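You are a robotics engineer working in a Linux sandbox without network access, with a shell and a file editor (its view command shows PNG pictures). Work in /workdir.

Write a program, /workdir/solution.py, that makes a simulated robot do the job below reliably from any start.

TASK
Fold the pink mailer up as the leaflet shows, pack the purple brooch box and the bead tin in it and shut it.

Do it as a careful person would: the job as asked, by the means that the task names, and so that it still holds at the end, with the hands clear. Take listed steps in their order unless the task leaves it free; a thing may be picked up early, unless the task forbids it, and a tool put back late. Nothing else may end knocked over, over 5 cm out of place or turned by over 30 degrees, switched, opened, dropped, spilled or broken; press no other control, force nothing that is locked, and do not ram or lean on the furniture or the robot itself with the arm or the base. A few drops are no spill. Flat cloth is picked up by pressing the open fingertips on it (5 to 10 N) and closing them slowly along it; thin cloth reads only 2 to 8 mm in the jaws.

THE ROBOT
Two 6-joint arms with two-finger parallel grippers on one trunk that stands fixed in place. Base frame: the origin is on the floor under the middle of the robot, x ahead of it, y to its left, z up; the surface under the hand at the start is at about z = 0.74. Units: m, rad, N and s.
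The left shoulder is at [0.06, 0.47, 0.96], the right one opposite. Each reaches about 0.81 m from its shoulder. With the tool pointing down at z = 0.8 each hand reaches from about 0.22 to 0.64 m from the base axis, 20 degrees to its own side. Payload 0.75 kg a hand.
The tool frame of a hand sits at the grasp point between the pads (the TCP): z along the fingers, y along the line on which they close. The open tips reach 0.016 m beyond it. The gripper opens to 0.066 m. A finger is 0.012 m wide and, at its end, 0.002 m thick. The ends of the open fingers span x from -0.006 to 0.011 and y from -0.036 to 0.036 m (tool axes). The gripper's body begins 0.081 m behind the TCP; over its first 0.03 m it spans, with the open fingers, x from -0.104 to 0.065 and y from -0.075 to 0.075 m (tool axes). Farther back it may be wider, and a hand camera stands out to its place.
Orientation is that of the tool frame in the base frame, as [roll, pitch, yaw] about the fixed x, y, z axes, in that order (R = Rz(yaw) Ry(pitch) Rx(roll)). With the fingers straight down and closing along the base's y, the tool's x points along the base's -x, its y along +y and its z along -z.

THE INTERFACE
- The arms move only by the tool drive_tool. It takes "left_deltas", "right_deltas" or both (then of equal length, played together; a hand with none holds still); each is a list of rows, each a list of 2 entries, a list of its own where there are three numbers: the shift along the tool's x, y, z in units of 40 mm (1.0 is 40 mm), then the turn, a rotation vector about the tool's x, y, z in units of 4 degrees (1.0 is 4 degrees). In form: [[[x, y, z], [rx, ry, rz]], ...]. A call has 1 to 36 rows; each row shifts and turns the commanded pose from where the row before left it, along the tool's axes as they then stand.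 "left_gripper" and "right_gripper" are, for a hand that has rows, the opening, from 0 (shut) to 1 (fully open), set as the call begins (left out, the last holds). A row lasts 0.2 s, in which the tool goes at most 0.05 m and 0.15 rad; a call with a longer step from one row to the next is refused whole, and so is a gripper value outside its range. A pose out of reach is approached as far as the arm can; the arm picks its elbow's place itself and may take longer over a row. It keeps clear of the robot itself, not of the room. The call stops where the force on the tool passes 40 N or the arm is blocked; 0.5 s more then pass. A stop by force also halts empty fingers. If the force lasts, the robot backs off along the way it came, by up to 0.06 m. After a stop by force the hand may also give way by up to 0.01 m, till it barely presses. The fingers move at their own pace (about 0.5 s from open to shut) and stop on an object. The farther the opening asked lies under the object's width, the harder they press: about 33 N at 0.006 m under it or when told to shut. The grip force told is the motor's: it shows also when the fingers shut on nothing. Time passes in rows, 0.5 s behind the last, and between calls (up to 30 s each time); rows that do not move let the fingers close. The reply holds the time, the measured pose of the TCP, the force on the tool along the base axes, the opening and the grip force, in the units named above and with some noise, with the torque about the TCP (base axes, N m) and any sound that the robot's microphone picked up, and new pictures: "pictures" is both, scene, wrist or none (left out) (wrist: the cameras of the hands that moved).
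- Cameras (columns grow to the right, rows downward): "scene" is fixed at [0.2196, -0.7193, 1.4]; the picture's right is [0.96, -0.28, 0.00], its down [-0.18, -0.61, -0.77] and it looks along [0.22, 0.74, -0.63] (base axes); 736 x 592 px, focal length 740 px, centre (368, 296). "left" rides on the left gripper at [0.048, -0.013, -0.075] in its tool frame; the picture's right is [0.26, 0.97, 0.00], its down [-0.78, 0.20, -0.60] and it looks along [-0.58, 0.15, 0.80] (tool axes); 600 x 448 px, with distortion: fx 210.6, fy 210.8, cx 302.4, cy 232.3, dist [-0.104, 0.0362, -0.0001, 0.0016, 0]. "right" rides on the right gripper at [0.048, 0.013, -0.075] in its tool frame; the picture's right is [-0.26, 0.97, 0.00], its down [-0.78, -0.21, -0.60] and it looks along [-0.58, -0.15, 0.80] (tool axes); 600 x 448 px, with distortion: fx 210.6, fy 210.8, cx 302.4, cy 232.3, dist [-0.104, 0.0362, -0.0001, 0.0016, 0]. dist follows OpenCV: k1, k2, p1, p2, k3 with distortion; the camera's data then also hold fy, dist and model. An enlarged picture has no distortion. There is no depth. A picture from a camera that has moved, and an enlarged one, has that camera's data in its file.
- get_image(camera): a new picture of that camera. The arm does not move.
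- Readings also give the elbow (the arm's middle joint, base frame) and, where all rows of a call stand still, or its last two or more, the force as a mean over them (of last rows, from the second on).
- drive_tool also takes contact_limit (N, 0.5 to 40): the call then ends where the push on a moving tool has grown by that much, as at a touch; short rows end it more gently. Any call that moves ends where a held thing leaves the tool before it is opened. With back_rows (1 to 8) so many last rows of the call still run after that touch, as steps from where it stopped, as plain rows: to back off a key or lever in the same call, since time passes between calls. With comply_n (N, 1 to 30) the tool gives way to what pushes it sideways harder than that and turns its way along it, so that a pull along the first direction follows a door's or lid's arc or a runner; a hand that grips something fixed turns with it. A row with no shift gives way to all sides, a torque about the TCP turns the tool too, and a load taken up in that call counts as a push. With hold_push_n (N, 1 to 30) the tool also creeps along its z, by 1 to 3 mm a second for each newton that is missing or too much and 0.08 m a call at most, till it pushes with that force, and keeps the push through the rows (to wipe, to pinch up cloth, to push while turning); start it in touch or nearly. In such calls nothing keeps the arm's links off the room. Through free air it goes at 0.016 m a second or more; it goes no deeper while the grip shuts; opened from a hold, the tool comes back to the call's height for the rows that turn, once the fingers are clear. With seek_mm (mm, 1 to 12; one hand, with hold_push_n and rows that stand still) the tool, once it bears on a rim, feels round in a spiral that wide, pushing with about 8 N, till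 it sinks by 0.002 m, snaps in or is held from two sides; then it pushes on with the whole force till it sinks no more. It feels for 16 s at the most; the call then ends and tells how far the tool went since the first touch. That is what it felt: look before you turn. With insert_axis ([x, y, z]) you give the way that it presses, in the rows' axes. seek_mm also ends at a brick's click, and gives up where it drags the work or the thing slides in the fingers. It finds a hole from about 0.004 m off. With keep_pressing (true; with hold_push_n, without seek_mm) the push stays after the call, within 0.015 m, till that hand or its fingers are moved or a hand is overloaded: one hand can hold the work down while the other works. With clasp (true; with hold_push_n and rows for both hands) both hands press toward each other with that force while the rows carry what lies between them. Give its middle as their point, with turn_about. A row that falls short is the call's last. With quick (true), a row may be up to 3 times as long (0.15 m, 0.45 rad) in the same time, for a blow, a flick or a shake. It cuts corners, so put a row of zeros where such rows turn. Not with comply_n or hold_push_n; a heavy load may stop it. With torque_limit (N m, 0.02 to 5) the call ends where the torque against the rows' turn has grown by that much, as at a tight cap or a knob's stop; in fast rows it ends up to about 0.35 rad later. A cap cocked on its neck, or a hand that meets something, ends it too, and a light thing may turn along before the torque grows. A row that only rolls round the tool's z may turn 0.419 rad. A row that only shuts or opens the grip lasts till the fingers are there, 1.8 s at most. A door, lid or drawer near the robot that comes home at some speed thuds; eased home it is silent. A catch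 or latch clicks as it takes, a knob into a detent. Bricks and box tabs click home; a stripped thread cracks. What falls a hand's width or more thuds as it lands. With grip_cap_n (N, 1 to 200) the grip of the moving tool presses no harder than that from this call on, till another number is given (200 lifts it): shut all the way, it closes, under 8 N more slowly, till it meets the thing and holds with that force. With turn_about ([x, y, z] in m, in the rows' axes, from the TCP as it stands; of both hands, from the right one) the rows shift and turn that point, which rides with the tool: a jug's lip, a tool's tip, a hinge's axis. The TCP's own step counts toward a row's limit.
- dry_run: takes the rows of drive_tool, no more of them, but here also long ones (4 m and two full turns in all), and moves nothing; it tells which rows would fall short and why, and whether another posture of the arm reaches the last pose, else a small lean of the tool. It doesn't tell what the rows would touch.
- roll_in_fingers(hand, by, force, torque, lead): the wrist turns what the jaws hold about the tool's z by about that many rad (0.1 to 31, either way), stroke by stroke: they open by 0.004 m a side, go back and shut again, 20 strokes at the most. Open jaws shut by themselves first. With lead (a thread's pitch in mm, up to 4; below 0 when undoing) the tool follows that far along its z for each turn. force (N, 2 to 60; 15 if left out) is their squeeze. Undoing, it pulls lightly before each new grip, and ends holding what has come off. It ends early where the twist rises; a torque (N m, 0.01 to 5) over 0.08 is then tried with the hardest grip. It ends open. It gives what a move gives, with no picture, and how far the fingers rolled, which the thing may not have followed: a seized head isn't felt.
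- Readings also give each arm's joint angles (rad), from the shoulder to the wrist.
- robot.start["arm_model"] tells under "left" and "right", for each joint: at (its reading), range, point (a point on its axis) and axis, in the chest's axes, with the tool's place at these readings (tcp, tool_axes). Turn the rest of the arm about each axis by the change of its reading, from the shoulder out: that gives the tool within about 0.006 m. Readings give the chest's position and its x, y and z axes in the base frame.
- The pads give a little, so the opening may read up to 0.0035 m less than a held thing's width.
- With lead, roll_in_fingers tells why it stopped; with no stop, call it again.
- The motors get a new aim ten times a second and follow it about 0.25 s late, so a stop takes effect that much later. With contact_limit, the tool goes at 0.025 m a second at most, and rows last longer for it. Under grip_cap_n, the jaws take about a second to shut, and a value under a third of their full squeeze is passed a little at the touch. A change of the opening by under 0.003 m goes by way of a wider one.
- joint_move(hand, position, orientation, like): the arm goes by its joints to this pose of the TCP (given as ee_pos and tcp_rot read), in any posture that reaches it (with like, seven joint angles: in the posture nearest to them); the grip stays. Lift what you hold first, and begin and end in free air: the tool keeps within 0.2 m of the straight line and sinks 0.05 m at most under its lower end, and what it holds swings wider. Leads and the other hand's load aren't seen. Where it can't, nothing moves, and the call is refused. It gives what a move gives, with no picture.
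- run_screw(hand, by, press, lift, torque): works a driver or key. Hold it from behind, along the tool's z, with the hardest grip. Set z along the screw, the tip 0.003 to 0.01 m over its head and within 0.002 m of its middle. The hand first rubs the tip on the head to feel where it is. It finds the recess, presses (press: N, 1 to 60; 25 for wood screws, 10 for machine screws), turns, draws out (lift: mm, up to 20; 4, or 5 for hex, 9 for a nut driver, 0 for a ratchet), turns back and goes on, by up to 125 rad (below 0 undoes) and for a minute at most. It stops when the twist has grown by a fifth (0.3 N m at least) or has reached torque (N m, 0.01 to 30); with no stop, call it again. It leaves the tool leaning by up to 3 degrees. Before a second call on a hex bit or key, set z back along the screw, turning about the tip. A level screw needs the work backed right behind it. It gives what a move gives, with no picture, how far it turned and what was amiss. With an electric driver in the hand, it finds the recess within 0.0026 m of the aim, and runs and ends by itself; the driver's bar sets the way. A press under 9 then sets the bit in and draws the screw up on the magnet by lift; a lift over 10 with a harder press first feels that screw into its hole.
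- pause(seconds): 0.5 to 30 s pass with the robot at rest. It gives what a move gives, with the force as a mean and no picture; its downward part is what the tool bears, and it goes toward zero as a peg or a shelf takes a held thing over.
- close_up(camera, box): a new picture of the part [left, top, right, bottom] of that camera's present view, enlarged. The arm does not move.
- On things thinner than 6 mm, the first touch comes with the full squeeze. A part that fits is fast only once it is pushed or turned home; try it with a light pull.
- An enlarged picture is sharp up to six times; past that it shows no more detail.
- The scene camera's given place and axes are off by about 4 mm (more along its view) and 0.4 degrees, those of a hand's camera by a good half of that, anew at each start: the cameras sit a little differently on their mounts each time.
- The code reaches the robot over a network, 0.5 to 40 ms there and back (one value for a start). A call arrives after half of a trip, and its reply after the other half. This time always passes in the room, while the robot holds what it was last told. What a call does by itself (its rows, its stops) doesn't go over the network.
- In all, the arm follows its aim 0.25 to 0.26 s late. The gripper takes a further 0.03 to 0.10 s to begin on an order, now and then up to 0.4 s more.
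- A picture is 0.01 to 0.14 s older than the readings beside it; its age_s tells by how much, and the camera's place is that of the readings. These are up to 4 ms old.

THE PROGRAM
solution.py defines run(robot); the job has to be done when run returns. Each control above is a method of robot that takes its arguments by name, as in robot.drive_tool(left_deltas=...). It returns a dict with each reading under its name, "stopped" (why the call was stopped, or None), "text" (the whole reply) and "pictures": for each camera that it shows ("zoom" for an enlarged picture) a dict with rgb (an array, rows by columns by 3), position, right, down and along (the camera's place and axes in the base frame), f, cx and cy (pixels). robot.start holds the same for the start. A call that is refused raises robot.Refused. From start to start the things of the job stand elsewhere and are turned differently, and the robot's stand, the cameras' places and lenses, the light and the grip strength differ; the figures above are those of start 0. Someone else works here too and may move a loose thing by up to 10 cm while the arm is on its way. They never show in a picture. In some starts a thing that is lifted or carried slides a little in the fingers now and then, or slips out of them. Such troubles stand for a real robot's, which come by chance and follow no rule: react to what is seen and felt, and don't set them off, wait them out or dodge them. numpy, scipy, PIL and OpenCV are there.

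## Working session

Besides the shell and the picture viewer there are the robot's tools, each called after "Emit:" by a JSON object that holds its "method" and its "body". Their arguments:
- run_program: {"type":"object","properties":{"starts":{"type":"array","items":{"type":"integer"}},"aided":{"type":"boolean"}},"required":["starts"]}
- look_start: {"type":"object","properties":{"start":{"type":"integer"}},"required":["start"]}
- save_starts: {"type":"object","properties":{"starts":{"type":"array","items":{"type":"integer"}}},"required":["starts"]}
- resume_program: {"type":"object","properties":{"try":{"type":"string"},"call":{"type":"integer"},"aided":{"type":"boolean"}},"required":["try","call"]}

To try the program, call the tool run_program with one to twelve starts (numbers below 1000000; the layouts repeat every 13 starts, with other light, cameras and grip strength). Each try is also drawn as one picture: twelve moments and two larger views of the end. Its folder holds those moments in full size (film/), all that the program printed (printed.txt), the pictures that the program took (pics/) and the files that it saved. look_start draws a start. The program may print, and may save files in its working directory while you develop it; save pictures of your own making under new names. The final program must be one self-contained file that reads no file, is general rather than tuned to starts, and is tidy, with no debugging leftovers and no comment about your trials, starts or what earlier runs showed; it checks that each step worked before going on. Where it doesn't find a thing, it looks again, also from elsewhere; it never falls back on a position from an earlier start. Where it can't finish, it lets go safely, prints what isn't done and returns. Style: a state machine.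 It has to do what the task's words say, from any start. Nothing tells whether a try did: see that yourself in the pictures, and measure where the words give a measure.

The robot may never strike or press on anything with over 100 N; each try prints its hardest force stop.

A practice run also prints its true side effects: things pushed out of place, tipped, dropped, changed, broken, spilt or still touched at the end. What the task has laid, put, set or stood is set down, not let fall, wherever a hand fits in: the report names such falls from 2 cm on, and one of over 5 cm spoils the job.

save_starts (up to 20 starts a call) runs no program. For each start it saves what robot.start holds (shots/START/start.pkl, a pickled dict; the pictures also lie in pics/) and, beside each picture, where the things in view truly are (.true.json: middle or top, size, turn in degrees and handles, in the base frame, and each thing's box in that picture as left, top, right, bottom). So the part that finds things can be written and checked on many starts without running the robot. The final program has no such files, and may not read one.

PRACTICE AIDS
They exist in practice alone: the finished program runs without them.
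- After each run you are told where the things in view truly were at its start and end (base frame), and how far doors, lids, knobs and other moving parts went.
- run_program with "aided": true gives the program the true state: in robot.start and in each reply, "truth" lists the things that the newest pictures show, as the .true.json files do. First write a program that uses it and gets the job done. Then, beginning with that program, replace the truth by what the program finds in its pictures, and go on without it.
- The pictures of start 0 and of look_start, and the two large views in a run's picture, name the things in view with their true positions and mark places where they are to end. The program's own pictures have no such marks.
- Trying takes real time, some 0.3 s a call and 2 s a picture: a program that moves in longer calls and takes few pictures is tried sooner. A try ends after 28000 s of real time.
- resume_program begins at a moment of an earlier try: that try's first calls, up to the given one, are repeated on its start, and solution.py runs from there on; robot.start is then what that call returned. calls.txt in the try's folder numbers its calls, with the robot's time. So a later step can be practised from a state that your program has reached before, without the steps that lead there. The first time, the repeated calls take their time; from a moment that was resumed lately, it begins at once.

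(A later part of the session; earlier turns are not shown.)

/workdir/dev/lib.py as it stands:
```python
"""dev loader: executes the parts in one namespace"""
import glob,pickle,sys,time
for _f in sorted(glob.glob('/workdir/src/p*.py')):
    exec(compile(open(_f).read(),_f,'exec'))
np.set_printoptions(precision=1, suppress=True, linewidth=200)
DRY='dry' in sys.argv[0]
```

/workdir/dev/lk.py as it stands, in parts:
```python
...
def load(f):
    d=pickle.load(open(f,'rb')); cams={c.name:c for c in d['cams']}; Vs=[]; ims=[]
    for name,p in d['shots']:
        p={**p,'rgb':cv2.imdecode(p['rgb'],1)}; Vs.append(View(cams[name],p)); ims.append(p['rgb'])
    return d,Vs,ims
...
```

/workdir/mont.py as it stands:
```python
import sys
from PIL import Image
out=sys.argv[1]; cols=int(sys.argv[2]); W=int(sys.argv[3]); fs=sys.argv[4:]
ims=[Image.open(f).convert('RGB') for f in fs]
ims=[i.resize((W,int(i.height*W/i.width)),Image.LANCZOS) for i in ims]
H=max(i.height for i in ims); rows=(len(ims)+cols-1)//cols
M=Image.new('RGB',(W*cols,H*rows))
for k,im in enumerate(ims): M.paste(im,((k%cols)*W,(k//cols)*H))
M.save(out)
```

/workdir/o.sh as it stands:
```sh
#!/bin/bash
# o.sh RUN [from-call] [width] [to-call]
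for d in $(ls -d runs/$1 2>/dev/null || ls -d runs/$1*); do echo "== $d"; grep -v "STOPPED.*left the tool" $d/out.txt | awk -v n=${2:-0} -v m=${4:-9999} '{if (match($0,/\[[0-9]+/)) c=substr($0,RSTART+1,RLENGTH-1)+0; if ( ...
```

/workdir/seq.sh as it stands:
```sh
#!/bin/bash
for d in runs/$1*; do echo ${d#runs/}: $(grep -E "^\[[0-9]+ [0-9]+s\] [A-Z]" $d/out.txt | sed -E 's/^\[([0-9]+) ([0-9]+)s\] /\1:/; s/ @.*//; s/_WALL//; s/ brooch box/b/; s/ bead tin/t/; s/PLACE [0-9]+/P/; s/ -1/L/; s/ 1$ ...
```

```bash
cd /workdir; ./seq.sh 078 | cut -c1-400; ./o.sh 078_start18 0 150 | head -120
```

```text
078_start0: 0:SURVEY 40:CLEARb 56:CLEARt 73:CLEARt 89:P 107:BACK 168:FRONT 213:FRONT 258:EARSL 284:P 302:EARSL 321:EARSR 347:FLAPL 380:FLAPL 413:P 431:FLAPL 464:P 482:FLAPL 515:P 533:FLAPL halted
078_start1: 0:SURVEY 40:CLEARt 56:P 74:BACK 135:FRONT 180:EARSL 206:P 224:EARSL 243:EARSR 269:FLAPL 302:P 320:FLAPL 353:P 371:FLAPL 404:P 422:FLAPL 445:FLAPL halted
078_start11: 0:SURVEY 40:CLEARb 56:CLEARt 72:BACK 111:BACK 172:FRONT 217:EARSL 243:EARSR 269:FLAPL 302:SIDEL 346:FLAPR 379:SIDER 421:P 434:WINGS 449:WINGL 471:WINGR 493:TUCK 514:PACKb 533:PACKt 552:SHUT 592:P 605:P 618:P 632:SIDER 645:P 658:P 671:P 684:SIDER 697:P 710:P 723:P 736:SIDER 749:P 762:P 775:P 788:SIDER halted
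078_start15: 0:SURVEY 40:CLEARb 56:CLEARt 73:CLEARt 89:P 107:BACK 146:BACK 185:BACK 224:P 242:BACK 281:BACK halted
078_start16: 0:SURVEY 40:CLEARb 56:CLEARt 72:P 90:BACK 135:BACK 168:P 186:BACK 235:FRONT 280:FRONT 325:P 343:FRONT 388:P 406:FRONT 451:FRONT halted
078_start18: 0:SURVEY 40:CLEARb 56:CLEARt 72:P 90:BACK 151:FRONT 196:EARSL 222:P 240:EARSL 259:EARSR 285:FLAPL 318:FLAPL 351:FLAPL 384:FLAPL 417:SIDEL 461:FLAPR 494:SIDER 536:P 549:WINGS 564:WINGL 586:WINGR 608:TUCK 629:PACKb 648:PACKt 667:SHUT 711:DONE [711 1209s] DONE
078_start20: 0:SURVEY 40:CLEARt 56:P 74:BACK 135:FRONT 180:FRONT 225:EARSL 251:P 269:EARSL 288:EARSR 314:FLAPL 347:FLAPL 380:P 398:FLAPL 431:FLAPL 454:FLAPL halted
078_start22: 0:SURVEY 40:CLEARt 56:P 74:BACK 135:FRONT 180:EARSL 206:EARSR 232:FLAPL 265:FLAPL 298:P 316:FLAPL 349:FLAPL 382:SIDEL 427:FLAPR 460:SIDER 502:P 515:WINGS 530:WINGL 552:WINGR 574:TUCK 595:PACKb 614:PACKt 633:SHUT 673:DONE [673 1111s] DONE
078_start23: 0:SURVEY 40:CLEARt 56:P 74:BACK 135:FRONT 180:FRONT 225:EARSL 251:EARSR 277:FLAPL 310:FLAPL 343:P 361:FLAPL 394:FLAPL 427:FLAPL halted
078_start25: 0:SURVEY 40:CLEARb 56:CLEARt 72:P 90:BACK 151:FRONT 196:EARSL 222:EARSR 248:FLAPL 281:P 299:FLAPL 332:P 350:FLAPL 383:P 401:FLAPL 434:P 452:FLAPL halted
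078_start4: 0:SURVEY 40:CLEARb 56:CLEARt 72:P 90:BACK 151:FRONT 196:EARSL 222:P 240:EARSL 259:EARSR 285:FLAPL 318:FLAPL 351:P 369:FLAPL 402:SIDEL 452:FLAPR 485:FLAPR 518:P 531:FLAPR 564:FLAPR 597:FLAPR halted
078_start8: 0:SURVEY 40:CLEARb 56:CLEARt 72:P 90:P 108:BACK 147:BACK 186:BACK 225:P 243:BACK 282:BACK halted
== runs/078_start18
[0 0s] SURVEY @24:04
 [33 53s] survey minshare 0.89 D[1.6 -2 0 ] [-0 -0.1 -0 1.7 0.9 -2 ][6.4 1 -0.2] [0.6 -0.1 0.4 -3.3 -1 -0 ][-3.7 0.8 0.3]
 [40 65s] look [309 42 -128] q99 err[-0.2 -0.1 -0 ]
[40 65s] CLEAR brooch box @25:45
 [42 73s] hover brooch box 0.75 [349 314 -48] err[2.4 -0 1 ]
 [56 96s] look [309 42 -128] q98 err[-0.2 -0.1 -0 ]
[56 96s] CLEAR bead tin @26:33
 [58 106s] hover bead tin 0.72 [499 -258 -98] err[-0.7 -1 -0 ]
 [72 129s] look [309 42 -128] q98 err[-0.1 -0.1 0 ]
[72 129s] PLACE 306 @27:03
 [81 152s] slid dM[-3 6 0] |l [-191 -19 2] e[-1.6 -3.6 -0.7] w0 |r [132 101 3] e[-0.3 1.1 -0.3] w0
 [90 164s] look [311 2 -90] q96 err[-0.1 0.3 -0 ]
[90 164s] BACK_WALL @27:43
 [99 183s] edge -4.0 dM[-3 2 -1] llw=3 |l [-103 201 10] e[2.9 3.5 3.6] w66 |r [61 201 5] e[1.3 2.9 -0.2] w0
 [102 186s] arc -15.0 dM[-2 1 -1] llw=5 |l [-65 173 36] e[30.3 -24.6 -4.5] w66 |r [61 201 5] e[1.1 2.7 -0.2] w0
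 [114 205s] gripped dM[-1 6 -2] llw=34 |l [-103 204 18] e[-2 6.4 5.7] w2 |r [63 202 27] e[2.5 4.3 -2.8] w0
 [123 219s] free dM[7 -2 -2] bw=101 llw=7 |l [-108 37 131] e[-3.6 3.2 -2.6] w2 |r [-11 -38 11] e[-0.8 -1.6 -1.1] w0
 [126 224s] over dM[15 -10 -4] bw=137 llw=-9 |l [-104 -35 95] e[0.2 -0.7 -0.1] w3 |r [207 -51 103] e[-3.5 0.4 1 ] w0
 [129 229s] top dM[15 -10 -4] bw=142 llw=-10 |l [-104 -42 88] e[-0.3 2.9 6.7] w2 |r [31 25 24] e[0.9 9.2 2.6] w0
 [137 238s] top dM[17 -17 -4] bw=148 l=-9 lbe=-28 llw=-10 rbe=-28 |l [-103 -49 84] e[1.2 -4.2 3 ] w2 |r [34 16 21] e[3.8 0.1 -0.3] w0
 [151 261s] look [421 -2 -89] q95 err[-1.5 0.7 0.6] bw=80
[151 261s] FRONT_WALL @29:59
 [160 281s] edge 0.6 dM[-1 2 1] |l [36 -90 8] e[-0.5 -1.6 1.1] w66 |r [87 17 5] e[0.7 2.5 -0.5] w0
 [163 284s] arc -0.8 dM[-2 6 -2] fw=33 |l [30 -79 39] e[-5.7 -9 -12.7] w66 |r [87 15 5] e[0.5 0.7 -0.7] w0
 [170 294s] under dM[-2 7 -2] fw=9 |l [37 -89 21] e[1.4 -5.4 -0.6] w66 |r [85 16 5] e[-0.7 1.9 -0.4] w0
 [172 297s] 60 dM[-3 9 -3] fw=50 |l [36 -67 58] e[0 -8.8 -4.2] w66 |r [85 16 5] e[-1.1 1.7 -0.5] w0
 [174 299s] 110 dM[-3 9 -3] fw=109 |l [38 -15 67] e[1.8 0.9 5.3] w66 |r [85 16 5] e[-0.9 1.6 -0.5] w0
 [176 301s] top dM[-3 9 -3] fw=141 lfe=-11 |l [35 5 48] e[-0.7 -2.7 5.5] w66 |r [85 16 5] e[-0.9 1.7 -0.7] w0
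 [184 309s] top dM[-3 9 -3] fw=148 lfe=-31 rfe=-31 |l [35 8 43] e[-1 -0.1 1 ] w65 |r [85 16 5] e[-1 1.5 -0.6] w0
 [196 326s] look [429 -1 -92] q96 err[-1.6 -0.3 0.3] fw=87 lfe=-14 rfe=-14
[196 326s] EARS -1 @31:32
 [203 348s] top dM[-2 1 0] bw=83 lbe=142 liw=0 |l [-66 33 17] e[-1.9 -1.3 0 ] w0 |r [20 -20 4] e[-0.1 0.3 -0.3] w0
 [210 367s] top dM[17 22 -15] fw=95 lbe=82 lfe=26 liw=0 lwt=1 |l [-93 -15 15] e[-29.2 16.9 -7.2] w0 |r [34 -3 4] e[13.5 17 -0.5] w0
 [222 387s] look [445 -20 -107] q97 err[-1.4 -0.2 0.1] lbe=83 lfe=14
[222 387s] PLACE 418 @32:45
 [231 408s] slid dM[-4 12 -1] |l [-200 -12 3] e[-2.6 -1.9 -0.1] w0 |r [190 7 3] e[-2 3 -0.2] w0
 [240 420s] look [429 2 -92] q95 err[-0.8 -0.2 0.7]
[240 420s] EARS -1 @33:34
 [247 442s] top dM[-1 -0 1] fw=81 lfe=136 |l [-67 -31 22] e[-2.4 1.1 0.5] w0 |r [19 -20 4] e[-1 0.1 -0.3] w0
 [259 462s] look [425 -2 -92] q94 err[-1.4 0.5 0.5] fw=81 lfe=79
[259 462s] EARS 1 @34:36
 [266 484s] top dM[-1 -0 1] bw=81 rbe=145 |l [-22 -20 3] e[-2.4 -0.5 -0.5] w0 |r [64 34 15] e[-0.1 -1 -1.7] w0
 [273 502s] top dM[-1 -0 1] rbe=84 rfe=140 |l [-22 -21 3] e[-2.5 -0.6 -0.5] w0 |r [66 -32 20] e[1.9 2.7 -1.6] w0
 [285 523s] look [422 1 -91] q94 err[-1.5 0.2 0.5] rbe=83 rfe=80
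[285 523s] FLAP -1 @36:11
 [294 542s] edge -2.4 dM[-1 0 0] liw=0 |l [-192 -2 8] e[1.4 1.8 0.8] w66 |r [21 -8 4] e[-3 -1.6 -0.1] w0
 [297 546s] arc -12.0 dM[1 -1 0] liw=-1 |l [-154 -18 52] e[19.1 -13.8 -2.2] w66 |r [19 -9 3] e[-4.7 -2.7 -0.4] w0
 [304 556s] under dM[4 -2 0] liw=-0 |l [-184 -5 31] e[1.3 -1 0.4] w66 |r [21 -9 3] e[-2.8 -3.4 -0.5] w0
 [306 560s] up dM[4 -2 0] |l [-76 -7 135] e[2.7 -2.9 1.3] w66 |r [21 -9 3] e[-2.8 -3.4 -0.5] w0
 [318 576s] look [421 -4 -92] q93 err[-1.3 -0.3 0.8]
[318 576s] FLAP -1 @37:37
 [327 596s] edge -4.2 dM[1 1 -0] |l [-190 -2 8] e[3.2 2.3 0.7] w66 |r [21 -8 4] e[-3 -1.5 0.1] w0
 [330 599s] arc -12.0 dM[3 -0 -0] |l [-153 -17 52] e[19.9 -13 -1.9] w66 |r [20 -9 3] e[-4.4 -2.7 -0.2] w0
 [337 609s] under dM[5 -1 -0] |l [-186 -4 30] e[-1.1 -0.1 -0.7] w66 |r [22 -10 3] e[-2 -3.6 -0.4] w0
 [339 614s] up dM[5 -1 -0] |l [-77 -6 134] e[1.8 -2.3 -0.3] w66 |r [22 -10 3] e[-2 -3.6 -0.2] w0
 [351 630s] look [420 -11 -92] q94 err[-1.1 0.6 0.3]
[351 630s] FLAP -1 @38:59
 [360 650s] edge -1.7 dM[-2 2 0] |l [-192 -2 8] e[0.7 2.5 1 ] w66 |r [22 -7 4] e[-2.3 -1.2 0.2] w0
 [363 653s] arc -13.3 dM[-3 1 0] |l [-155 -16 50] e[18.3 -12 -3.6] w66 |r [20 -8 3] e[-4 -1.5 -0.2] w0
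 [370 663s] under dM[-0 1 -1] |l [-183 -6 31] e[1.8 -2.1 0.3] w66 |r [23 -8 3] e[-0.6 -1.8 -0.5] w0
 [372 667s] up dM[1 1 -1] |l [-76 -7 134] e[2.9 -2.8 -0.7] w66 |r [23 -8 3] e[-0.7 -2 -0.5] w0
 [384 684s] look [420 -14 -93] q93 err[-1.6 0.4 0.4]
[384 684s] FLAP -1 @40:20
 [393 703s] edge -1.0 dM[-3 1 0] |l [-193 -1 8] e[-0.1 3 1 ] w66 |r [22 -8 3] e[-1.8 -1.6 -0.2] w0
 [396 707s] arc -0.4 dM[-2 0 0] liw=31 lwt=20 |l [-172 -2 55] e[1.2 2 1.3] w66 |r [20 -8 3] e[-3.5 -2 -0.1] w0
 [403 716s] under dM[-1 0 0] liw=12 lwt=5 |l [-183 -5 29] e[1.6 -0.8 -1.1] w66 |r [22 -8 3] e[-2.5 -2.3 -0.5] w0
 [405 721s] up dM[-1 0 0] liw=24 low=73 lwt=15 |l [-79 -5 133] e[-0.7 -1.2 -0.9] w66 |r [21 -8 3] e[-2.5 -2.3 -0.5] w0
 [417 737s] look [419 -15 -94] q90 err[-1.4 0.1 0.7] low=38 lwt=8 liw=13
[417 737s] SIDE_WALL -1 @41:39
 [424 759s] over dM[-0 1 -0] lbe=99 lfe=98 liw=32 low=92 lwt=26 |l [-87 -3 68] e[3.8 2.3 6.2] w34 |r [23 -6 3] e[-1.4 -0.4 -0.2] w0
 [428 764s] 110 dM[2 0 -0] lfe=93 liw=54 low=89 lwt=64 |l [-87 -4 67] e[3.2 1 4.6] w33 |r [-53 -9 49] e[-3.7 -3.9 -0.2] w0
 [430 766s] 135 dM[-0 2 -0] lfe=91 liw=86 low=89 lwt=58 |l [-92 -4 62] e[0.2 1.3 2.2] w33 |r [-65 -7 36] e[-2 -1.8 1.5] w0
 [432 768s] 172 dM[-6 7 -1] liw=106 low=89 lwt=54 |l [-98 3 63] e[-6 7.7 2.4] w33 |r [-81 -1 30] e[2.2 4.2 2.5] w0
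 [435 772s] low dM[-4 5 -0] tilt1 liw=120 low=90 lwt=58 |l [-94 -3 61] e[-2.4 2.3 0.3] w34 |r [-88 -6 10] e[0.2 -0.6 -2.3] w0
 [438 774s] pinned dM[-3 5 -0] liw=120 low=90 lwt=59 |l [-93 -4 59] e[-1.3 1.2 -1.5] w33 |r [-89 -6 4] e[-0.7 -1.5 0.5] w0
 [448]>> heard: click, click
 [448 786s] force 18.0 felt 30 rounds 2 dM[-2 5 -0] bw=84 fw=84 liw=101 low=90 lwt=80 |l [-86 -7 64] e[0.8 -1.8 -1.3] w0 |r [-88 -7 4] e[0.2 -2.4 -9.3
 [461 800s] look [425 -13 -95] q92 err[-1.3 0 0.7] fw=84 bw=84 lfe=91 low=89 lwt=83 liw=98
[461 800s] FLAP 1 @43:16
 [470 819s] edge -0.7 dM[-1 0 1] lwt=79 |l [-25 -5 2] e[-0.6 1.1 -0.6] w0 |r [193 -3 8] e[0.3 0.7 0.6] w66
 [473 822s] arc -0.0 dM[-1 0 1] lwt=79 riw=38 rwt=14 |l [-25 -5 2] e[-0.7 1.1 -0.5] w0 |r [171 -3 56] e[-1.6 1 1.6] w66
 [480 832s] under dM[-2 -0 1] lwt=79 riw=18 |l [-25 -5 2] e[-1.1 0.5 -0.4] w0 |r [185 -6 29] e[-0.2 -2 -0.7] w66
 [482 836s] up dM[-2 -1 1] lwt=79 riw=29 row=76 rwt=8 |l [-25 -6 2] e[-1.2 0.3 -0.5] w0 |r [78 -5 132] e[-0.6 -0.8 -2.1] w66
 [494 853s] look [424 -12 -94] q96 err[-0.9 0.2 0.5] row=40 rwt=8 riw=13
[494 853s] SIDE_WALL 1 @44:25
 [501 873s] over dM[-5 1 1] lwt=79 rfe=90 riw=52 row=90 rwt=18 |l [-26 -4 2] e[-2.3 2.2 -0.4] w0 |r [89 -3 65] e[-1.3 2.4 3 ] w34
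 [505 879s] 110 dM[-7 -1 2] lwt=79 rfe=90 riw=96 row=90 rwt=20 |l [52 -9 51] e[3.3 -3.6 1.8] w0 |r [87 -5 65] e[-3.3 -0.4 2.9] w33
 [507 881s] 135 dM[-8 -1 2] lwt=79 rfe=90 riw=129 row=90 rwt=18 |l [66 -8 34] e[2.4 -2.9 0.2] w0 |r [88 -8 61] e[-3.7 -3.3 0.9] w33
 [509 883s] 172 dM[1 14 -3] lwt=79 rfe=90 riw=131 row=90 rwt=27 |l [79 2 30] e[-4 6.6 1.9] w0 |r [95 -0 61] e[3.1 4.8 0.7] w34
 [512 886s] low dM[-1 13 -4] rfe=90 riw=123 row=90 rwt=54 |l [87 -0 14] e[-1.3 4.6 2.2] w0 |r [92 -4 61] e[0.4 0.8 0.6] w34
 [515 889s] pinned dM[-4 10 -4] rfe=90 riw=120 row=90 rwt=60 |l [87 -4 2] e[-1.4 1.5 -1 ] w0 |r [90 -7 60] e[-1.5 -1.7 -0.6] w33
 [523]>> heard: click, click
 [523 897s] force 10.0 felt 16 rounds 0 dM[-4 10 -4] rfe=90 riw=101 row=90 rwt=79 |l [86 -4 2] e[-2.3 1.1 -10.9] w0 |r [84 -7 65] e[-2.6 -2.4 -0.4] w0
 [536 911s] look [434 -12 -98] q95 err[-1.3 0.5 0.8] row=88 rwt=83 riw=98
[536 911s] PLACE 380 @45:56
 [549 930s] look [381 1 -90] q98 err[-1.1 -0.2 0.3]
[549 930s] WINGS @46:19
 [564 959s] look [382 2 -91] q98 err[-0.4 -0.1 -0 ] llw=48 rlw=46
[564 959s] WING -1 @46:59
 [573 981s] pinched dM[-1 -0 -0] llw=158 lwt=78 riw=103 rwt=76 |l [-57 71 135] e[-2.6 0.7 -0.9] w17 |r [22 -11 4] e[-0.4 0.6 -0.2] w0
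 [586 1001s] look [381 -0 -91] q95 err[-1 -0 0.1] llw=92
[586 1001s] WING 1 @47:54
 [595 1023s] pinched dM[-1 -0 0] lwt=78 riw=103 rlw=159 rwt=76 |l [-21 -12 2] e[1.1 0.2 -0.5] w0 |r [56 71 136] e[1.6 -0.4 -0.2] w17
 [608 1042s] look [379 3 -91] q97 err[-0.2 0.5 -0 ] rlw=88
[608 1042s] TUCK @48:47
 [629 1080s] look [380 2 -91] q98 err[-0.5 0.5 0.6] tf=50
 [629 1080s] packed brooch box [-45 -54 3] -0.50
[629 1080s] PACK brooch box @49:41
 [631 1085s] hover brooch box 0.79 [406 396 90] err[3.4 -1 -0 ]
 [639 1104s] set dM[-1 1 1] lwt=78 riw=103 rwt=76 |l [-28 -10 7] e[0.7 0.2 -0.9] w62 |r [138 -109 202] e[-1.4 -2.6 2.4] w66
 [648 1114s] look [380 2 -91] q100 err[-0.4 0.5 0.6] rlw=95
 [648 1114s] packed brooch box [-30 4 3] 0.66
 [648 1114s] packed bead tin [-57 -61 3] -0.41
[648 1114s] PACK bead tin @50:25
 [650 1119s] hover bead tin 0.88 [399 -393 90] err[-3.7 -0 -0 ]
 [658 1136s] set dM[-0 1 1] lwt=78 riw=103 rlw=92 rwt=76 |l [-141 -104 202] e[-1.9 1 2.2] w66 |r [32 -10 9] e[-1.3 0.2 1.1] w55
 [667 1147s] look [380 2 -91] q100 err[-0.3 0.4 0.6]
 [667 1147s] packed brooch box [-34 4 3] 0.65
 [667 1147s] packed bead tin [32 -12 3] 0.59
```

View /workdir/start0/pics/000_scene.png

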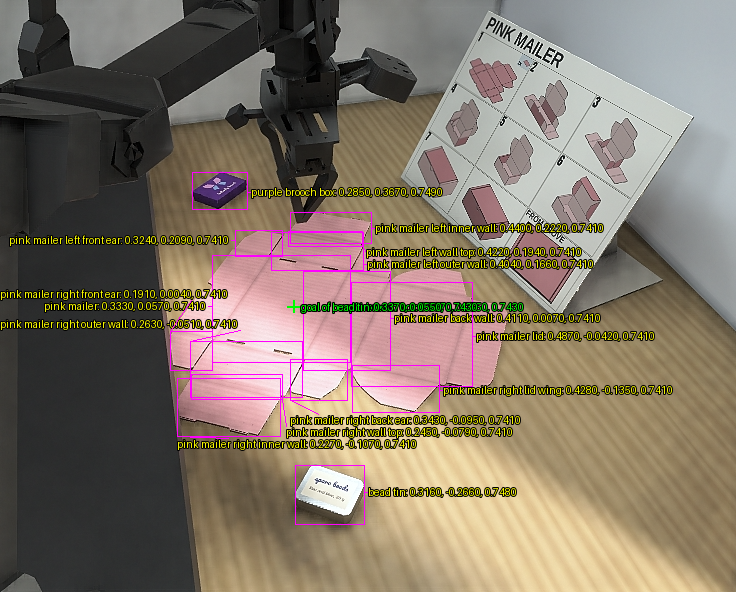

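```bash
cd /workdir; ls shots; python - <<'E'
import json,glob
for s in range(13):
    f=glob.glob(f'shots/{s}/pics/*scene*.true.json')
    if not f: continue
    d=json.load(open(f[0]))
    d=d if isinstance(d,list) else d.get('things',d)
    print(s,[(t['name'],t.get('centre'),t.get('size'),t.get('yaw')) for t in d if 'mailer' not in t['name'] and 'tin' not in t['name'] and 'brooch' not in t['name']])
E
cat dev/view.py | head -60
```

```text
0
1
10
11
12
2
3
4
5
6
7
8
9
0 []
1 []
2 []
3 []
4 []
5 []
6 []
7 []
8 []
9 []
10 []
11 []
12 []
from lib import *
from scipy.spatial import cKDTree
def boxpts(lo,hi,s=6):
    g=np.stack(np.meshgrid(*[np.linspace(a,b,max(2,int((b-a)/s)+1)) for a,b in zip(lo,hi)]),-1).reshape(-1,3)
    return g[np.any((g==lo)|(g==hi),1)]
def handpts(w):
    F=[]
    for d in np.arange(0,76,2.5):
        for s in(1,-1):
            xs=np.linspace(max(-4-d*.36,-28),min(8+d*.36,30),7)
            for y in (w/2+d*.087,w/2+2+d*.384): F+=[(x,s*y,16-d) for x in xs]
    G=[boxpts((-15,s*(w/2+22)-12,-81),(15,s*(w/2+22)+12,-60)) for s in(1,-1)]
    return dict(finger=np.array(F),root=np.vstack(G),rail=boxpts((-20,-72,-105),(20,72,-81)),cam=boxpts((25,-25,-112),(65,25,-78)),
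      brk=np.vstack([boxpts((-115,-24,-148),(-65,24,-98)),boxpts((-65,-12,-125),(-20,12,-105))]),body=boxpts((-25,-25,-215),(25,25,-105)))
def panelpts(angles,s=3):
    P=folded(angles); out={}
    for n,(_,_,_,o) in PANELS.items():
        o=np.array(o,'f4'); lo,hi=o.min(0),o.max(0)
        if n not in _c:
            g=np.stack(np.meshgrid(np.arange(lo[0],hi[0],s),np.arange(lo[1],hi[1],s)),-1).reshape(-1,2)
            g=[p for p in g if cv2.pointPolygonTest(o,(float(p[0]),float(p[1])),False)>=0]
            for a,b in zip(o,np.roll(o,1,0)): g+=list(np.linspace(a,b,int(np.linalg.norm(a-b)/s)+2))
            _c[n]=np.c_[np.array(g),np.full(len(g),1.4)]
        out[n]=apply(P[n],_c[n])
    return out
_c={}
START=pickle.load(open('/workdir/shots/11/start.pkl','rb'))
HS={s:Hand(s,START) for s in SIDES}
def nm(n): return n if isinstance(n,str) else f'{"LR"[n[1]>0]}{n[0]}'
def check(tag,hands,angles,x0=410,y0=0,near=12,out=None):
    """hands: {side:(pose,opening)}"""
    M=on_table(x0,y0,-90); PP=panelpts(angles); T={n:cKDTree(p) for n,p in PP.items()}; W={}; msg=[]
    for s,(pose,w) in hands.items():
        H={k:apply(pose,p) for k,p in handpts(w).items()}; h=HS[s]
        try:
            q=h.invert(M@pose,USUAL_JOINTS); ql=np.degrees(q).round(0).astype(int)
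            bad=np.any(q<h.limits[:,0]+.05)|np.any(q>h.limits[:,1]-.05)
            ax,o,pts=np.eye(3),np.zeros(3),[]
            for p,a,an in zip(h.points,h.axes,np.degrees(q-h.zero)):
                pts.append(ax@p+o); sw=turn(a,an); o,ax=o+ax@(p-sw@p),ax@sw
            pts=apply(inverse(M),pts); wr=apply(pose,(0,0,-200))
            line=np.linspace(pts[2],wr,30); H['arm']=np.vstack([line+25*d for d in np.r_[np.eye(3),-np.eye(3)]])
            msg.append(f'{NAME[s]} q={ql.tolist()}{" LIMIT" if bad else ""} reach={np.linalg.norm(wr-pts[1]):.0f}')
        except Trouble: msg.append(f'{NAME[s]} UNREACHABLE')
        W[s]=H; c=[]
        for k,p in H.items():
            for n,t in T.items():
                d=t.query(p,distance_upper_bound=near+2)[0].min()-1.4
                if d<near: c.append(f'{k}/{nm(n)}={d:.0f}')
            if p[:,2].min()<near and k!='finger': c.append(f'{k}/table={p[:,2].min():.0f}')
            w_=apply(M,p); d=np.hypot(np.maximum(w_[:,0]-178,0),np.maximum(w_[:,2]-833,0)).min()
            if d<near+5: c.append(f'{k}/platform={d:.0f}')
        msg.append(' '.join(c)+f' maxx={max(apply(M,p)[:,0].max() for p in H.values()):.0f}')
    if len(W)==2:
        best=min((cKDTree(p).query(q)[0].min(),a,b) for a,p in W[-1].items() for b,q in W[1].items()); msg.append(f'hands {best[0]:.0f} {best[1]}/{best[2]}')
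    print(tag,'|',' | '.join(msg))
    if out is not None:
        ims=[]
        for R,c in((np.array([[1,0,0],[0,-1,0],[0,0,1]]),(300,250)),(np.array([[1,0,0],[0,0,-1],[0,-1,0]]),(300,350)),(np.array([[0,1,0],[0,0,-1],[1,0,0]]),(300,350))):
            im=np.full((400,600,3),255,'u1'); A=[(p,(200-20*(i%4),150-25*(i%3),250)) for i,p in enumerate(PP.values())]
```

```bash
cd /workdir; python - <<'E'
import json,numpy as np
c=json.load(open('start0/pics/000_scene.json')); print(c)
p,r,d,a=[np.array(c[k]) for k in('position','right','down','along')]
for px in (402,178),(553,312),(662,280),(170,370),(190,590),(150,125),(440,95):
    ray=a+r*(px[0]-c['cx'])/c['f']+d*(px[1]-c['cy'])/c['f']; t=(0.74-p[2])/ray[2]; print(px,((p+t*ray)*1000).round())
E
python mont.py v/o.jpg 4 1600 $(for s in 1 2 3 4 5 6 7 8 9 10 11 12; do ls shots/$s/pics/*scene.png; done)
```

```text
{'position': [0.2196, -0.7193, 1.4], 'right': [0.9604, -0.2785, 0.0], 'down': [-0.1766, -0.6091, -0.7732], 'along': [0.2153, 0.7426, -0.6342], 'f': 739.6, 'cx': 368.0, 'cy': 296.0, 'age_s': 0.048}
(402, 178) [591. 349. 740.]
(553, 312) [678. -50. 740.]
(662, 280) [862. -30. 740.]
(170, 370) [164. -18. 740.]
(190, 590) [ 159. -321.  740.]
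(150, 125) [181. 680. 740.]
(440, 95) [775. 652. 740.]
```

View /workdir/v/o.jpg

```text
read_image /workdir/v/o.jpg failed: ret.returncode=1, ret.stderr=b'convert: the picture is 6400x3858 pixels; each side may be at most 4096\n'
```

```bash
cd /workdir; python mont.py v/o.jpg 4 480 $(for s in 1 2 3 4 5 6 7 8 9 10 11 12; do ls shots/$s/pics/*scene.png; done)
```

```text
(no output)
```

View /workdir/v/o.jpg

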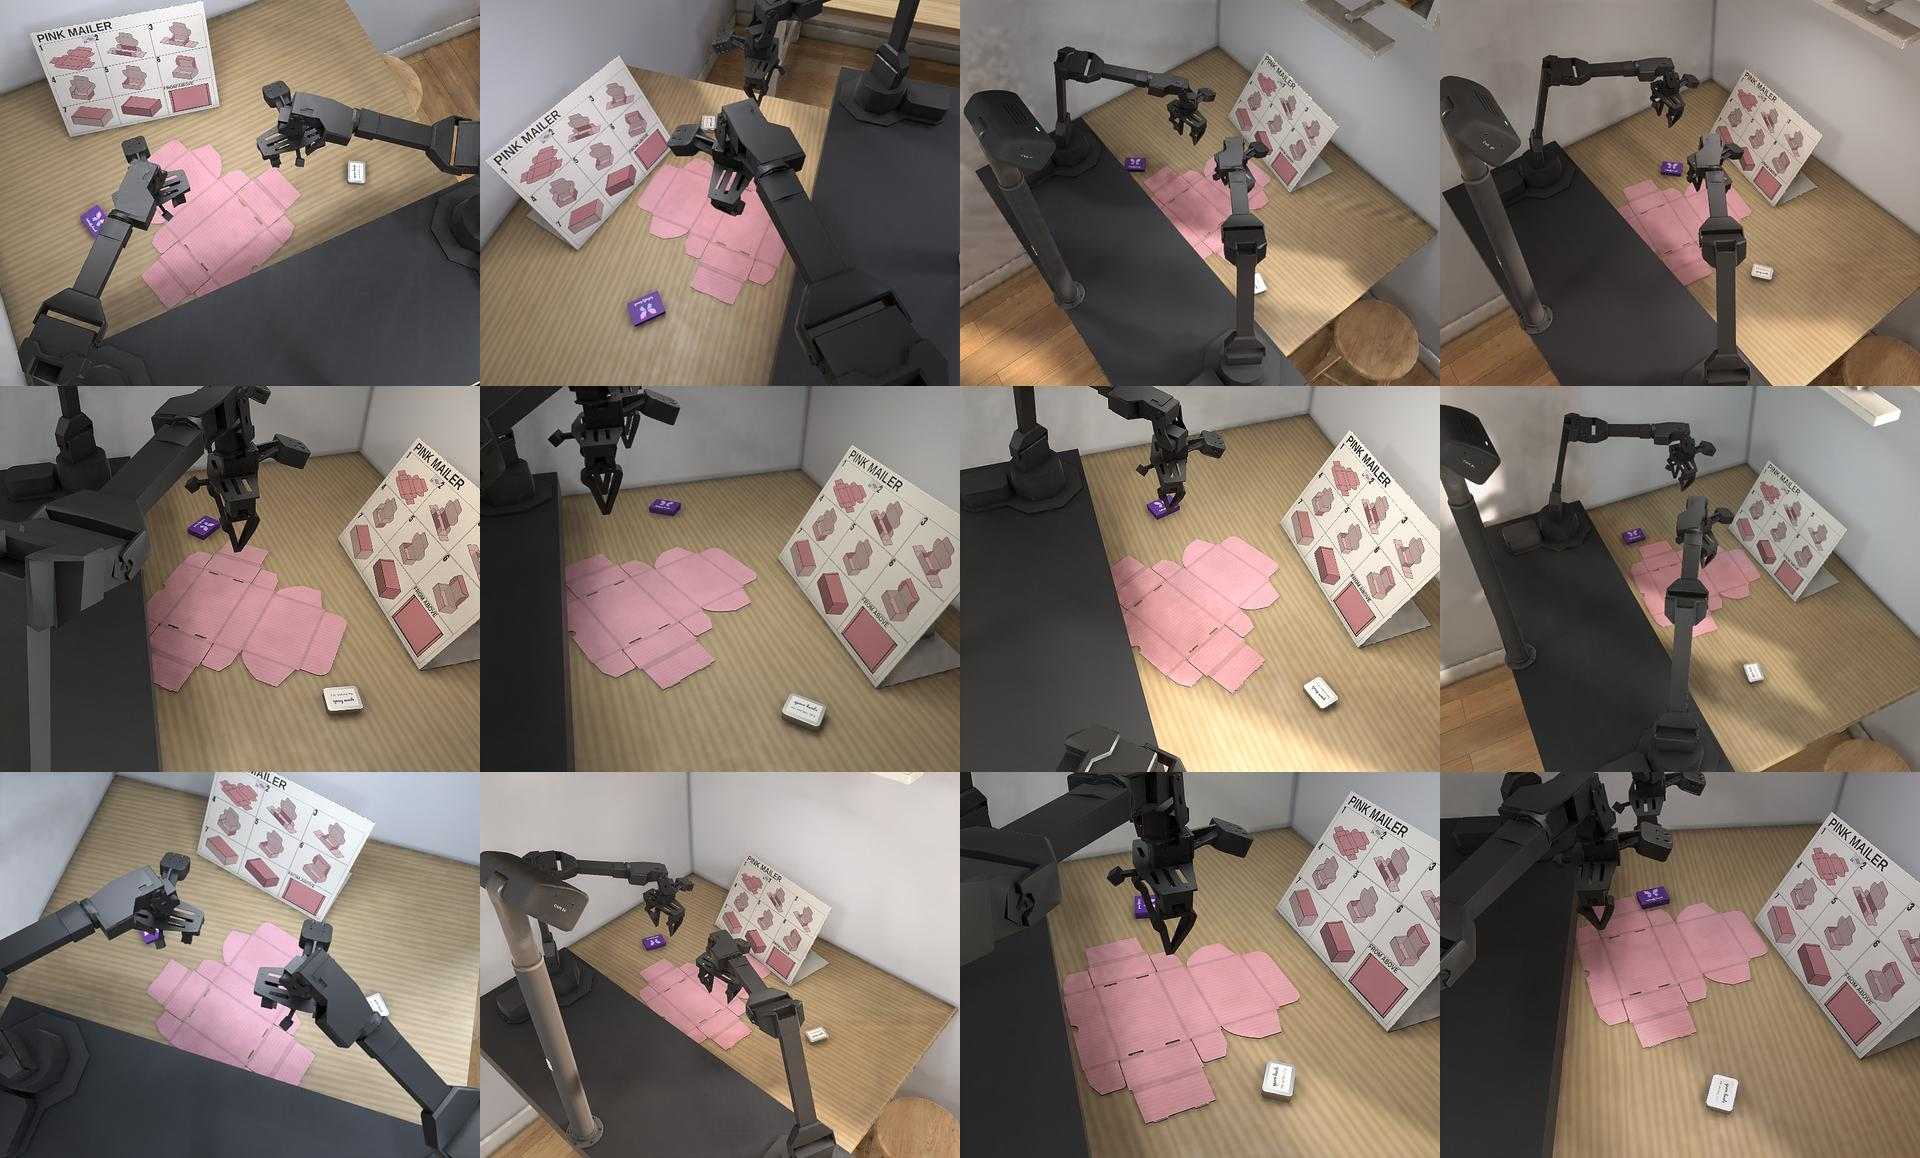

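```bash
cd /workdir; sed -n '/def pry/,/def scoop/p' src_0920/p4_moves.py; cat src/p3_sight.py
```

```text
    def pry(self, side, root, way, length, camera, top, force=8, lean=0):
        """Lifts a flat flap by the friction of a fingertip on its edge, till it keeps some of the bend."""
        axes = tool(way * sin(13) + leaning(side, lean), camera)
        tip = finger(axes, way)

        def along(angle):
            return way * cos(angle) + Z * sin(angle)

        def on_arc(angle, radius=length):
            return at(root + radius * along(angle) + level * Z, axes, tip)

        outside = root + way * (length + 6)
        self.travel({side: at(outside + 45 * Z, axes, tip)}, grip={side: OPEN})
        level = self.land(side, outside[:2], axes, 1.5, tip) - 0.3
        self.work(side, on_arc(0, length - 1), -9 * way - 5.5 * Z, bracing=0.5, step=2, stay=2)
        self.work(side, [on_arc(angle) for angle in sweep(0, top, 8)], -force * along(top / 2), bracing=0.7, step=9)
        self.arms.wait(2)
        self.work(side, on_arc(top - 8, length + 16), NO_PUSH)

    def scoop(self, side, root, way, length, axes, depth=15):
# ---------------------------------------------------------------- pictures

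TABLE_TOP = block((200, -480, TABLE), (580, 600, TABLE), 15)


def ramp(value, low, high):
    return np.clip((value - low) / (high - low), 0, 1)


def pose_told(picture):
    return place(1000 * np.array(picture["position"]), np.c_[picture["right"], picture["down"], picture["along"]])


class Camera:
    """A camera's mount, on a hand or in the room, and how far it truly sits from there."""

    def __init__(self, name, start, hand=None):
        self.name, self.hand, self.error = name, hand, np.zeros(6)
        self.mount = pose_told(start["pictures"][name])
        if hand:
            self.mount = inverse(hand.pose_read(start)) @ self.mount


class View:
    """A picture, with a vote by colour for each pixel: 1 for a thing, -1 against it, 0 where it may be hidden."""

    def __init__(self, camera, picture):
        self.camera, hand = camera, camera.hand
        self.joints = hand and hand.invert(pose_told(picture) @ inverse(camera.mount), hand.joints)
        self.focus = np.array([picture["f"], picture.get("fy", picture["f"])])
        self.centre = np.array([picture["cx"], picture["cy"]]) - 0.5
        self.distortion = np.array(picture.get("dist", np.zeros(5)), float)
        rgb = cv2.GaussianBlur(picture["rgb"].astype(np.float32), (0, 0), 0.6)
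        red, green, blue = np.log(rgb + 8).transpose(2, 0, 1)
        self.size, self.shade, self.rosiness = np.array(red.shape[::-1]), green, rgb @ np.float32([1, -2, 1])
        bright, hue, glare = rgb.max(2), red + blue - 2 * green, ramp(rgb[..., 1], 185, 230)
        table = sample((green - blue) * (bright > 90) * (hue < 0.05), self.project(TABLE_TOP[None]))
        yellow = green - blue - (np.median(table[table > 0.07]) if np.sum(table > 0.07) > 20 else 0.22)
        purple = ramp(-yellow, 0.43, 0.53) * ramp(blue - red, -0.15, -0.05) * ramp(hue, 0.3, 0.5)
        pink, bleached = (ramp(hue + more * glare, 0.1, 0.2) * ramp(bright, 65, 95) * (1 - purple) for more in (0.07, 0.15))
        wood = ramp(yellow, -0.11, -0.06) * ramp(bright, 50, 70) * (1 - pink)
        pale = ramp(bright, 110, 140) * (1 - pink) * (1 - wood) * (1 - purple)
        purple *= ramp(bright, 35, 55)
        self.votes = {"mailer": bleached - wood - pale * (1 - glare), "brooch box": purple - wood - pink - pale,
                      "bead tin": pale - wood - pink - purple}

    def pose(self):
        carrier = self.camera.hand.pose(self.joints) if self.camera.hand else np.eye(4)
        return carrier @ self.camera.mount @ nudge(self.camera.error)

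    def project(self, points):
        """Pixels of points in the base frame; what lies behind the camera comes out far off the picture."""
        local = apply(inverse(self.pose()), points)
        depth = np.maximum(local[..., 2], 0.3 * np.abs(local[..., :2]).max(-1) + 1)
        x, y = local[..., 0] / depth, local[..., 1] / depth
        k1, k2, p1, p2, k3 = self.distortion
        square = x * x + y * y
        gain = 1 + square * (k1 + square * (k2 + square * k3)) + 2 * (p1 * y + p2 * x)
        return np.stack([x * gain + p2 * square, y * gain + p1 * square], -1) * self.focus + self.centre

    def rays(self, pixels):
        """The directions of pixels in the base frame, scaled to a depth of 1."""
        flat = cv2.undistortPoints(((pixels - self.centre) / self.focus)[:, None], np.eye(3), self.distortion)[:, 0]
        return np.c_[flat, np.ones(len(flat))] @ self.pose()[:3, :3].T

    def vote(self, thing, points):
        return sample(self.votes[thing], self.project(points))


def sample(image, pixels):
    return cv2.remap(image, pixels.astype(np.float32), None, cv2.INTER_LINEAR)


# ---------------------------------------------------------------- fitting the mailer to pictures

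def stencil(outline):
    """A mask of a panel with a pixel to the millimetre, and the place of its first pixel."""
    corner = np.floor(np.min(outline, 0)) - 2
    mask = np.zeros(np.int32(np.max(outline, 0) - corner + 3)[::-1], np.uint8)
    return cv2.fillPoly(mask, [np.int32(16 * (outline - corner))], 1, shift=4) > 0, corner


def rim(outline, spacing=6):
    """Points along a panel's edges, each with the edge's direction, anticlockwise."""
    outline = np.array(outline, np.float32)
    outline = outline if cv2.contourArea(outline, True) > 0 else outline[::-1]
    points = []
    for start, end in zip(outline, np.roll(outline, -1, 0)):
        count = int(np.linalg.norm(end - start) / spacing)
        points += [np.r_[start + (end - start) * (k + 0.5) / count, 0, unit(end - start), 0] for k in range(count)]
    return np.array(points)


STENCILS = {name: stencil(outline) for name, (_, _, _, outline) in PANELS.items()}
RIMS = {name: rim(outline) for name, (_, _, _, outline) in PANELS.items()}


def cast(eye, rays, name, pose):
    """The depth at which each ray meets a panel's near face, infinite where it misses."""
    mask, corner = STENCILS[name]
    eye, (along_u, along_v, along_z) = apply(inverse(pose), eye), np.float32(pose[:3, :3].T) @ rays
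    depth = np.float32(CARD * (eye[2] > 0) - eye[2]) / (along_z + np.float32(1e-7))
    column = np.clip(depth * along_u + np.float32(eye[0] - corner[0] + 0.5), 0, mask.shape[1] - 1).astype(np.int32)
    line = np.clip(depth * along_v + np.float32(eye[1] - corner[1] + 0.5), 0, mask.shape[0] - 1).astype(np.int32)
    return np.where(mask[line, column] & (depth > 0), depth, np.float32(np.inf))


def standing(frame, angles):
    return {name: frame @ pose for name, pose in folded(angles).items()}


class Outline:
    """The mailer's edges against what lies behind it, found in one view within `reach` pixels of where expected."""

    def __init__(self, view, poses, reach):
        eye = view.pose()[:3, 3]
        self.view = view
        self.points = {name: RIMS[name][:, :3] + Z * CARD * (apply(inverse(pose), eye)[2] > 0)
                       for name, pose in poses.items()}
        points = self.placed(poses)
        ways = np.vstack([RIMS[name][:, 3:] @ pose[:3, :3].T for name, pose in poses.items()])
        outward = np.vstack([np.cross(RIMS[name][:, 3:], Z) @ pose[:3, :3].T for name, pose in poses.items()])
        pixels = view.project(points)
        normals = (view.project(points + ways) - pixels)[:, ::-1] * (1, -1)
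        spread = np.sum(normals * (view.project(points + outward) - pixels), 1) / (np.sum(normals ** 2, 1) + 1e-9)
        normals *= (np.sign(spread) / (np.linalg.norm(normals, axis=1) + 1e-9))[:, None]

        def covered(offset):
            rays = np.float32(view.rays(np.clip(pixels + offset * normals, 0, view.size)).T)
            return np.any([cast(eye, rays, name, pose) < np.inf for name, pose in poses.items()], 0)

        free = ~covered(1.5) & ~covered(5) & covered(-3) & np.all((pixels > 4) & (pixels < view.size - 5), 1)
        steps = np.arange(-reach - 4, reach + 4.1, 0.5)
        lines = pixels[:, None] + steps[:, None] * normals[:, None]
        votes, each = sample(view.votes["mailer"], lines), np.arange(len(pixels))
        slope = -gaussian_filter1d(sample(view.rosiness, lines), 1.5, axis=1, order=1)
        best = 8 + np.argmax((slope * (np.roll(votes, 6, 1) > 0.3))[:, 8:-8], 1)
        before, peak, after = (slope[each, best + k] for k in (-1, 0, 1))
        offset = steps[best] + 0.25 * np.clip((before - after) / np.minimum(before - 2 * peak + after, -1e-9), -2, 2)
        self.found = free & (votes[each, best - 6] > 0.3) & (votes[each, best + 8] < -0.3)
        self.expected = np.sum(free & (np.abs(votes[:, [4, -5]]).min(1) > 0.3))
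        self.edges, self.normals = (pixels + offset[:, None] * normals)[self.found], normals[self.found]

    def placed(self, poses):
        return np.vstack([apply(pose, self.points[name]) for name, pose in poses.items()])

    def misses(self, poses):
        return np.sum((self.view.project(self.placed(poses)[self.found]) - self.edges) * self.normals, 1)


def fit_outlines(views, model, spreads, reaches):
    """Fits changes, each expected within its spread, so that the panels that model(changes) gives lie on the
    edges seen. Gives the changes and, by view, how many edge points agree and how many should."""
    changes, prior = np.zeros(len(spreads)), np.diag(np.power(spreads, -2.0))

    def misses(changes):
        poses = model(changes)
        return np.concatenate([outline.misses(poses) for outline in outlines])

    for reach in reaches:
        poses = model(changes)
        outlines = [Outline(view, poses, reach) for view in views]
        now, step = misses(changes), 0 * changes
        slopes = np.transpose([(misses(changes + small) - now) / 0.05 for small in 0.05 * np.eye(len(changes))])
        for scale in np.geomspace(reach, max(0.7, reach / 6), 8):
            weighted = slopes.T / (4 * scale ** 2 + 4 * (now + slopes @ step) ** 2)
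            step = -np.linalg.solve(weighted @ slopes + prior, weighted @ now + prior @ changes)
        changes = changes + step
    poses = model(changes)
    return changes, np.array([(np.sum(np.abs(outline.misses(poses)) < 2), outline.expected) for outline in outlines]).T


def moved(frame, change):
    return frame @ place((change[0], change[1], 0), turn(Z, change[2]))


def search_place(views, frame, angles, distance, swing, step=10):
    """The place near `frame` at which most of the mailer's panels would be seen pink."""
    points = np.vstack([apply(pose, FILLING[name]) for name, pose in folded(angles).items()])[::9]
    shifts = block((-distance, -distance, 0), (distance, distance, 0), step)
    best, most = frame, -np.inf
    for yaw in block([-swing], [swing], step / 2.5)[:, 0]:
        trials = apply(frame, shifts[:, None] + points @ turn(Z, yaw).T)
        scores = sum(view.vote("mailer", trials).sum(1) for view in views)
        if scores.max() > most:
            best, most = moved(frame, (*shifts[scores.argmax(), :2], yaw)), scores.max()
    return best


def calibrate(cameras, views, frame):
    """Fits the arms' joint offsets, the cameras' mounts and the blank's place to views of the flat blank."""
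    hands = [camera.hand for camera in cameras if camera.hand]

    def model(changes):
        for camera, error in zip(cameras, changes[3:21].reshape(3, 6)):
            camera.error = error
        for hand, errors in zip(hands, changes[21:].reshape(2, 9)):
            hand.offsets, hand.shift = np.radians(errors[:6]), errors[6:]
        return standing(moved(frame, changes), {})

    spreads = [[20, 20, 5]] + [[2.5] * 3 + [0.25] * 3 if camera.hand else [4, 4, 6, 0.4, 0.4, 0.4] for camera in cameras]
    spreads += [[0.6, 0.6, 1, 3, 3, 3, 6, 6, 2]] * 2
    changes, (agreeing, expected) = fit_outlines(views, model, np.concatenate(spreads), (30, 22, 15, 10, 6, 4, 3))
    return moved(frame, changes), agreeing / (expected + 5)


class Judge:
    """Scores shapes of the mailer: they should cover the pink pixels, and each panel should be of one shade."""

    def __init__(self, views, frame):
        self.bundles, self.depths = [], {}
        for view in views:
            eye = view.pose()[:3, 3]
            middle = apply(frame, (0, 40, 70)) - eye
            pixels = block((1, 1), view.size - 2, max(3.5, 3.5 * view.focus[0] / np.linalg.norm(middle)))
            rays = view.rays(pixels)
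            votes, shades = (np.nan_to_num(image[tuple(np.int32(pixels + 0.5).T[::-1])])
                             for image in (view.votes["mailer"], view.shade))
            near = np.linalg.norm(np.cross(rays, middle), axis=1) < 270 * np.linalg.norm(rays, axis=1)
            keep = near & (np.abs(votes) > 0.3)
            self.bundles.append((eye, np.float32(rays[keep].T.copy()), votes[keep], shades[keep]))

    def layers(self, name, pose):
        if name not in self.depths or not np.array_equal(self.depths[name][0], pose):
            self.depths[name] = pose, [cast(eye, rays, name, pose) for eye, rays, _, _ in self.bundles]
        return self.depths[name][1]

    def score(self, poses):
        total = 0
        for depths, (_, _, votes, shades) in zip(zip(*[self.layers(*item) for item in poses.items()]), self.bundles):
            depths = np.array(depths)
            covered = depths.min(0) < np.inf
            pink = covered & (votes > 0)
            labels, shades = depths[:, pink].argmin(0), shades[pink]
            means = np.bincount(labels, shades) / (np.bincount(labels) + 1e-9)
            total += votes[covered].sum() - np.minimum(((shades - means[labels]) / 0.45) ** 2, 0.8).sum()
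        return total


def flap(side, outer, roll):
    """The angles of a side flap's three creases, `roll` being the sum of the upper two."""
    top = np.interp(roll, (0, 80, 180), (0, 45, 82))
    return {("outer", side): outer, ("top", side): top, ("inner", side): roll - top}


def shapes(part):
    """The angles that are tried for a crease, or for all of a side flap."""
    if part[0] == "outer":
        return [flap(part[1], outer, roll) for outer in range(0, 91, 15) for roll in range(0, 181, 20)]
    low, high = {"back": (0, 105), "front": (0, 110), "lid": (-25, 95)}.get(part, (-20, 110))
    low = -60 if "ear" in part[0] else low
    return [{part: angle} for angle in range(low, high + 1, 5 if part in ("back", "lid") else 10)]


def fit_mailer(views, frame, angles, parts):
    """Improves a guess at the mailer's place and shape, of which `parts` may be far off.
    Gives place, angles and the share of the edges that agree."""
    judge = Judge(views, frame)

    def model(changes):
        return standing(moved(frame, changes), {name: angles[name] + by for name, by in zip(CREASES, changes[3:])})

    for reaches in (16, 10), (6, 3, 3):
        for part in parts:
            trials = [angles] + [{**angles, **shape} for shape in shapes(part)]
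            scores = [judge.score(standing(frame, trial)) for trial in trials]
            angles = trials[np.argmax(scores)] if max(scores) > scores[0] + 20 else angles
        spreads = [8, 8, 3] + [8 if name in parts or ("outer", name[1]) in parts else 2 for name in CREASES]
        changes, (agreeing, expected) = fit_outlines(views, model, spreads, reaches)
        frame, angles = moved(frame, changes), {name: angles[name] + by for name, by in zip(CREASES, changes[3:])}
    return frame, angles, agreeing.sum() / (expected.sum() + 10)


# ---------------------------------------------------------------- finding the things to pack

THINGS = {"brooch box": (54, 75, (2, 18)), "bead tin": (46, 62, (17,))}    # width, length, heights of its colour


def search_thing(views, thing, low, high, step, level=0):
    """The pose, with its length along y, at which a thing's top fits the votes best, and how well, up to 1."""
    width, length, heights = THINGS[thing]
    x, y = np.meshgrid(*[np.arange(a - 50, b + 50, step) for a, b in zip(low, high)], indexing="ij")
    votes = np.array([np.min([view.vote(thing, np.dstack([x, y, 0 * x + TABLE + level + z])) for z in heights], 0)
                      for view in views])
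    votes = np.float32(votes.sum(0) / np.maximum(1, np.abs(votes).sum(0)))
    margin = int(50 / step)
    patch, best, most = step * np.dstack(np.mgrid[-margin:margin + 1, -margin:margin + 1]), None, -np.inf
    for yaw in np.arange(0, 180, 2 * step):
        beyond = np.max(np.abs(patch @ turn(Z, yaw)[:2, :2]) - (width / 2, length / 2), 2)
        bands = [np.float32(ramp(way * beyond, 0, step) * (np.abs(beyond) < 9)) for way in (-1, 1)]
        inside, around = [cv2.matchTemplate(votes, band / band.sum(), cv2.TM_CCORR) for band in bands]
        scores = (inside - around) / 4 + np.minimum(inside, -around) / 2
        if scores.max() > most:
            index, most = tuple(np.add(np.unravel_index(scores.argmax(), scores.shape), margin)), scores.max()
            best = place((x[index], y[index], TABLE + level), turn(Z, yaw))
    return best, most
```

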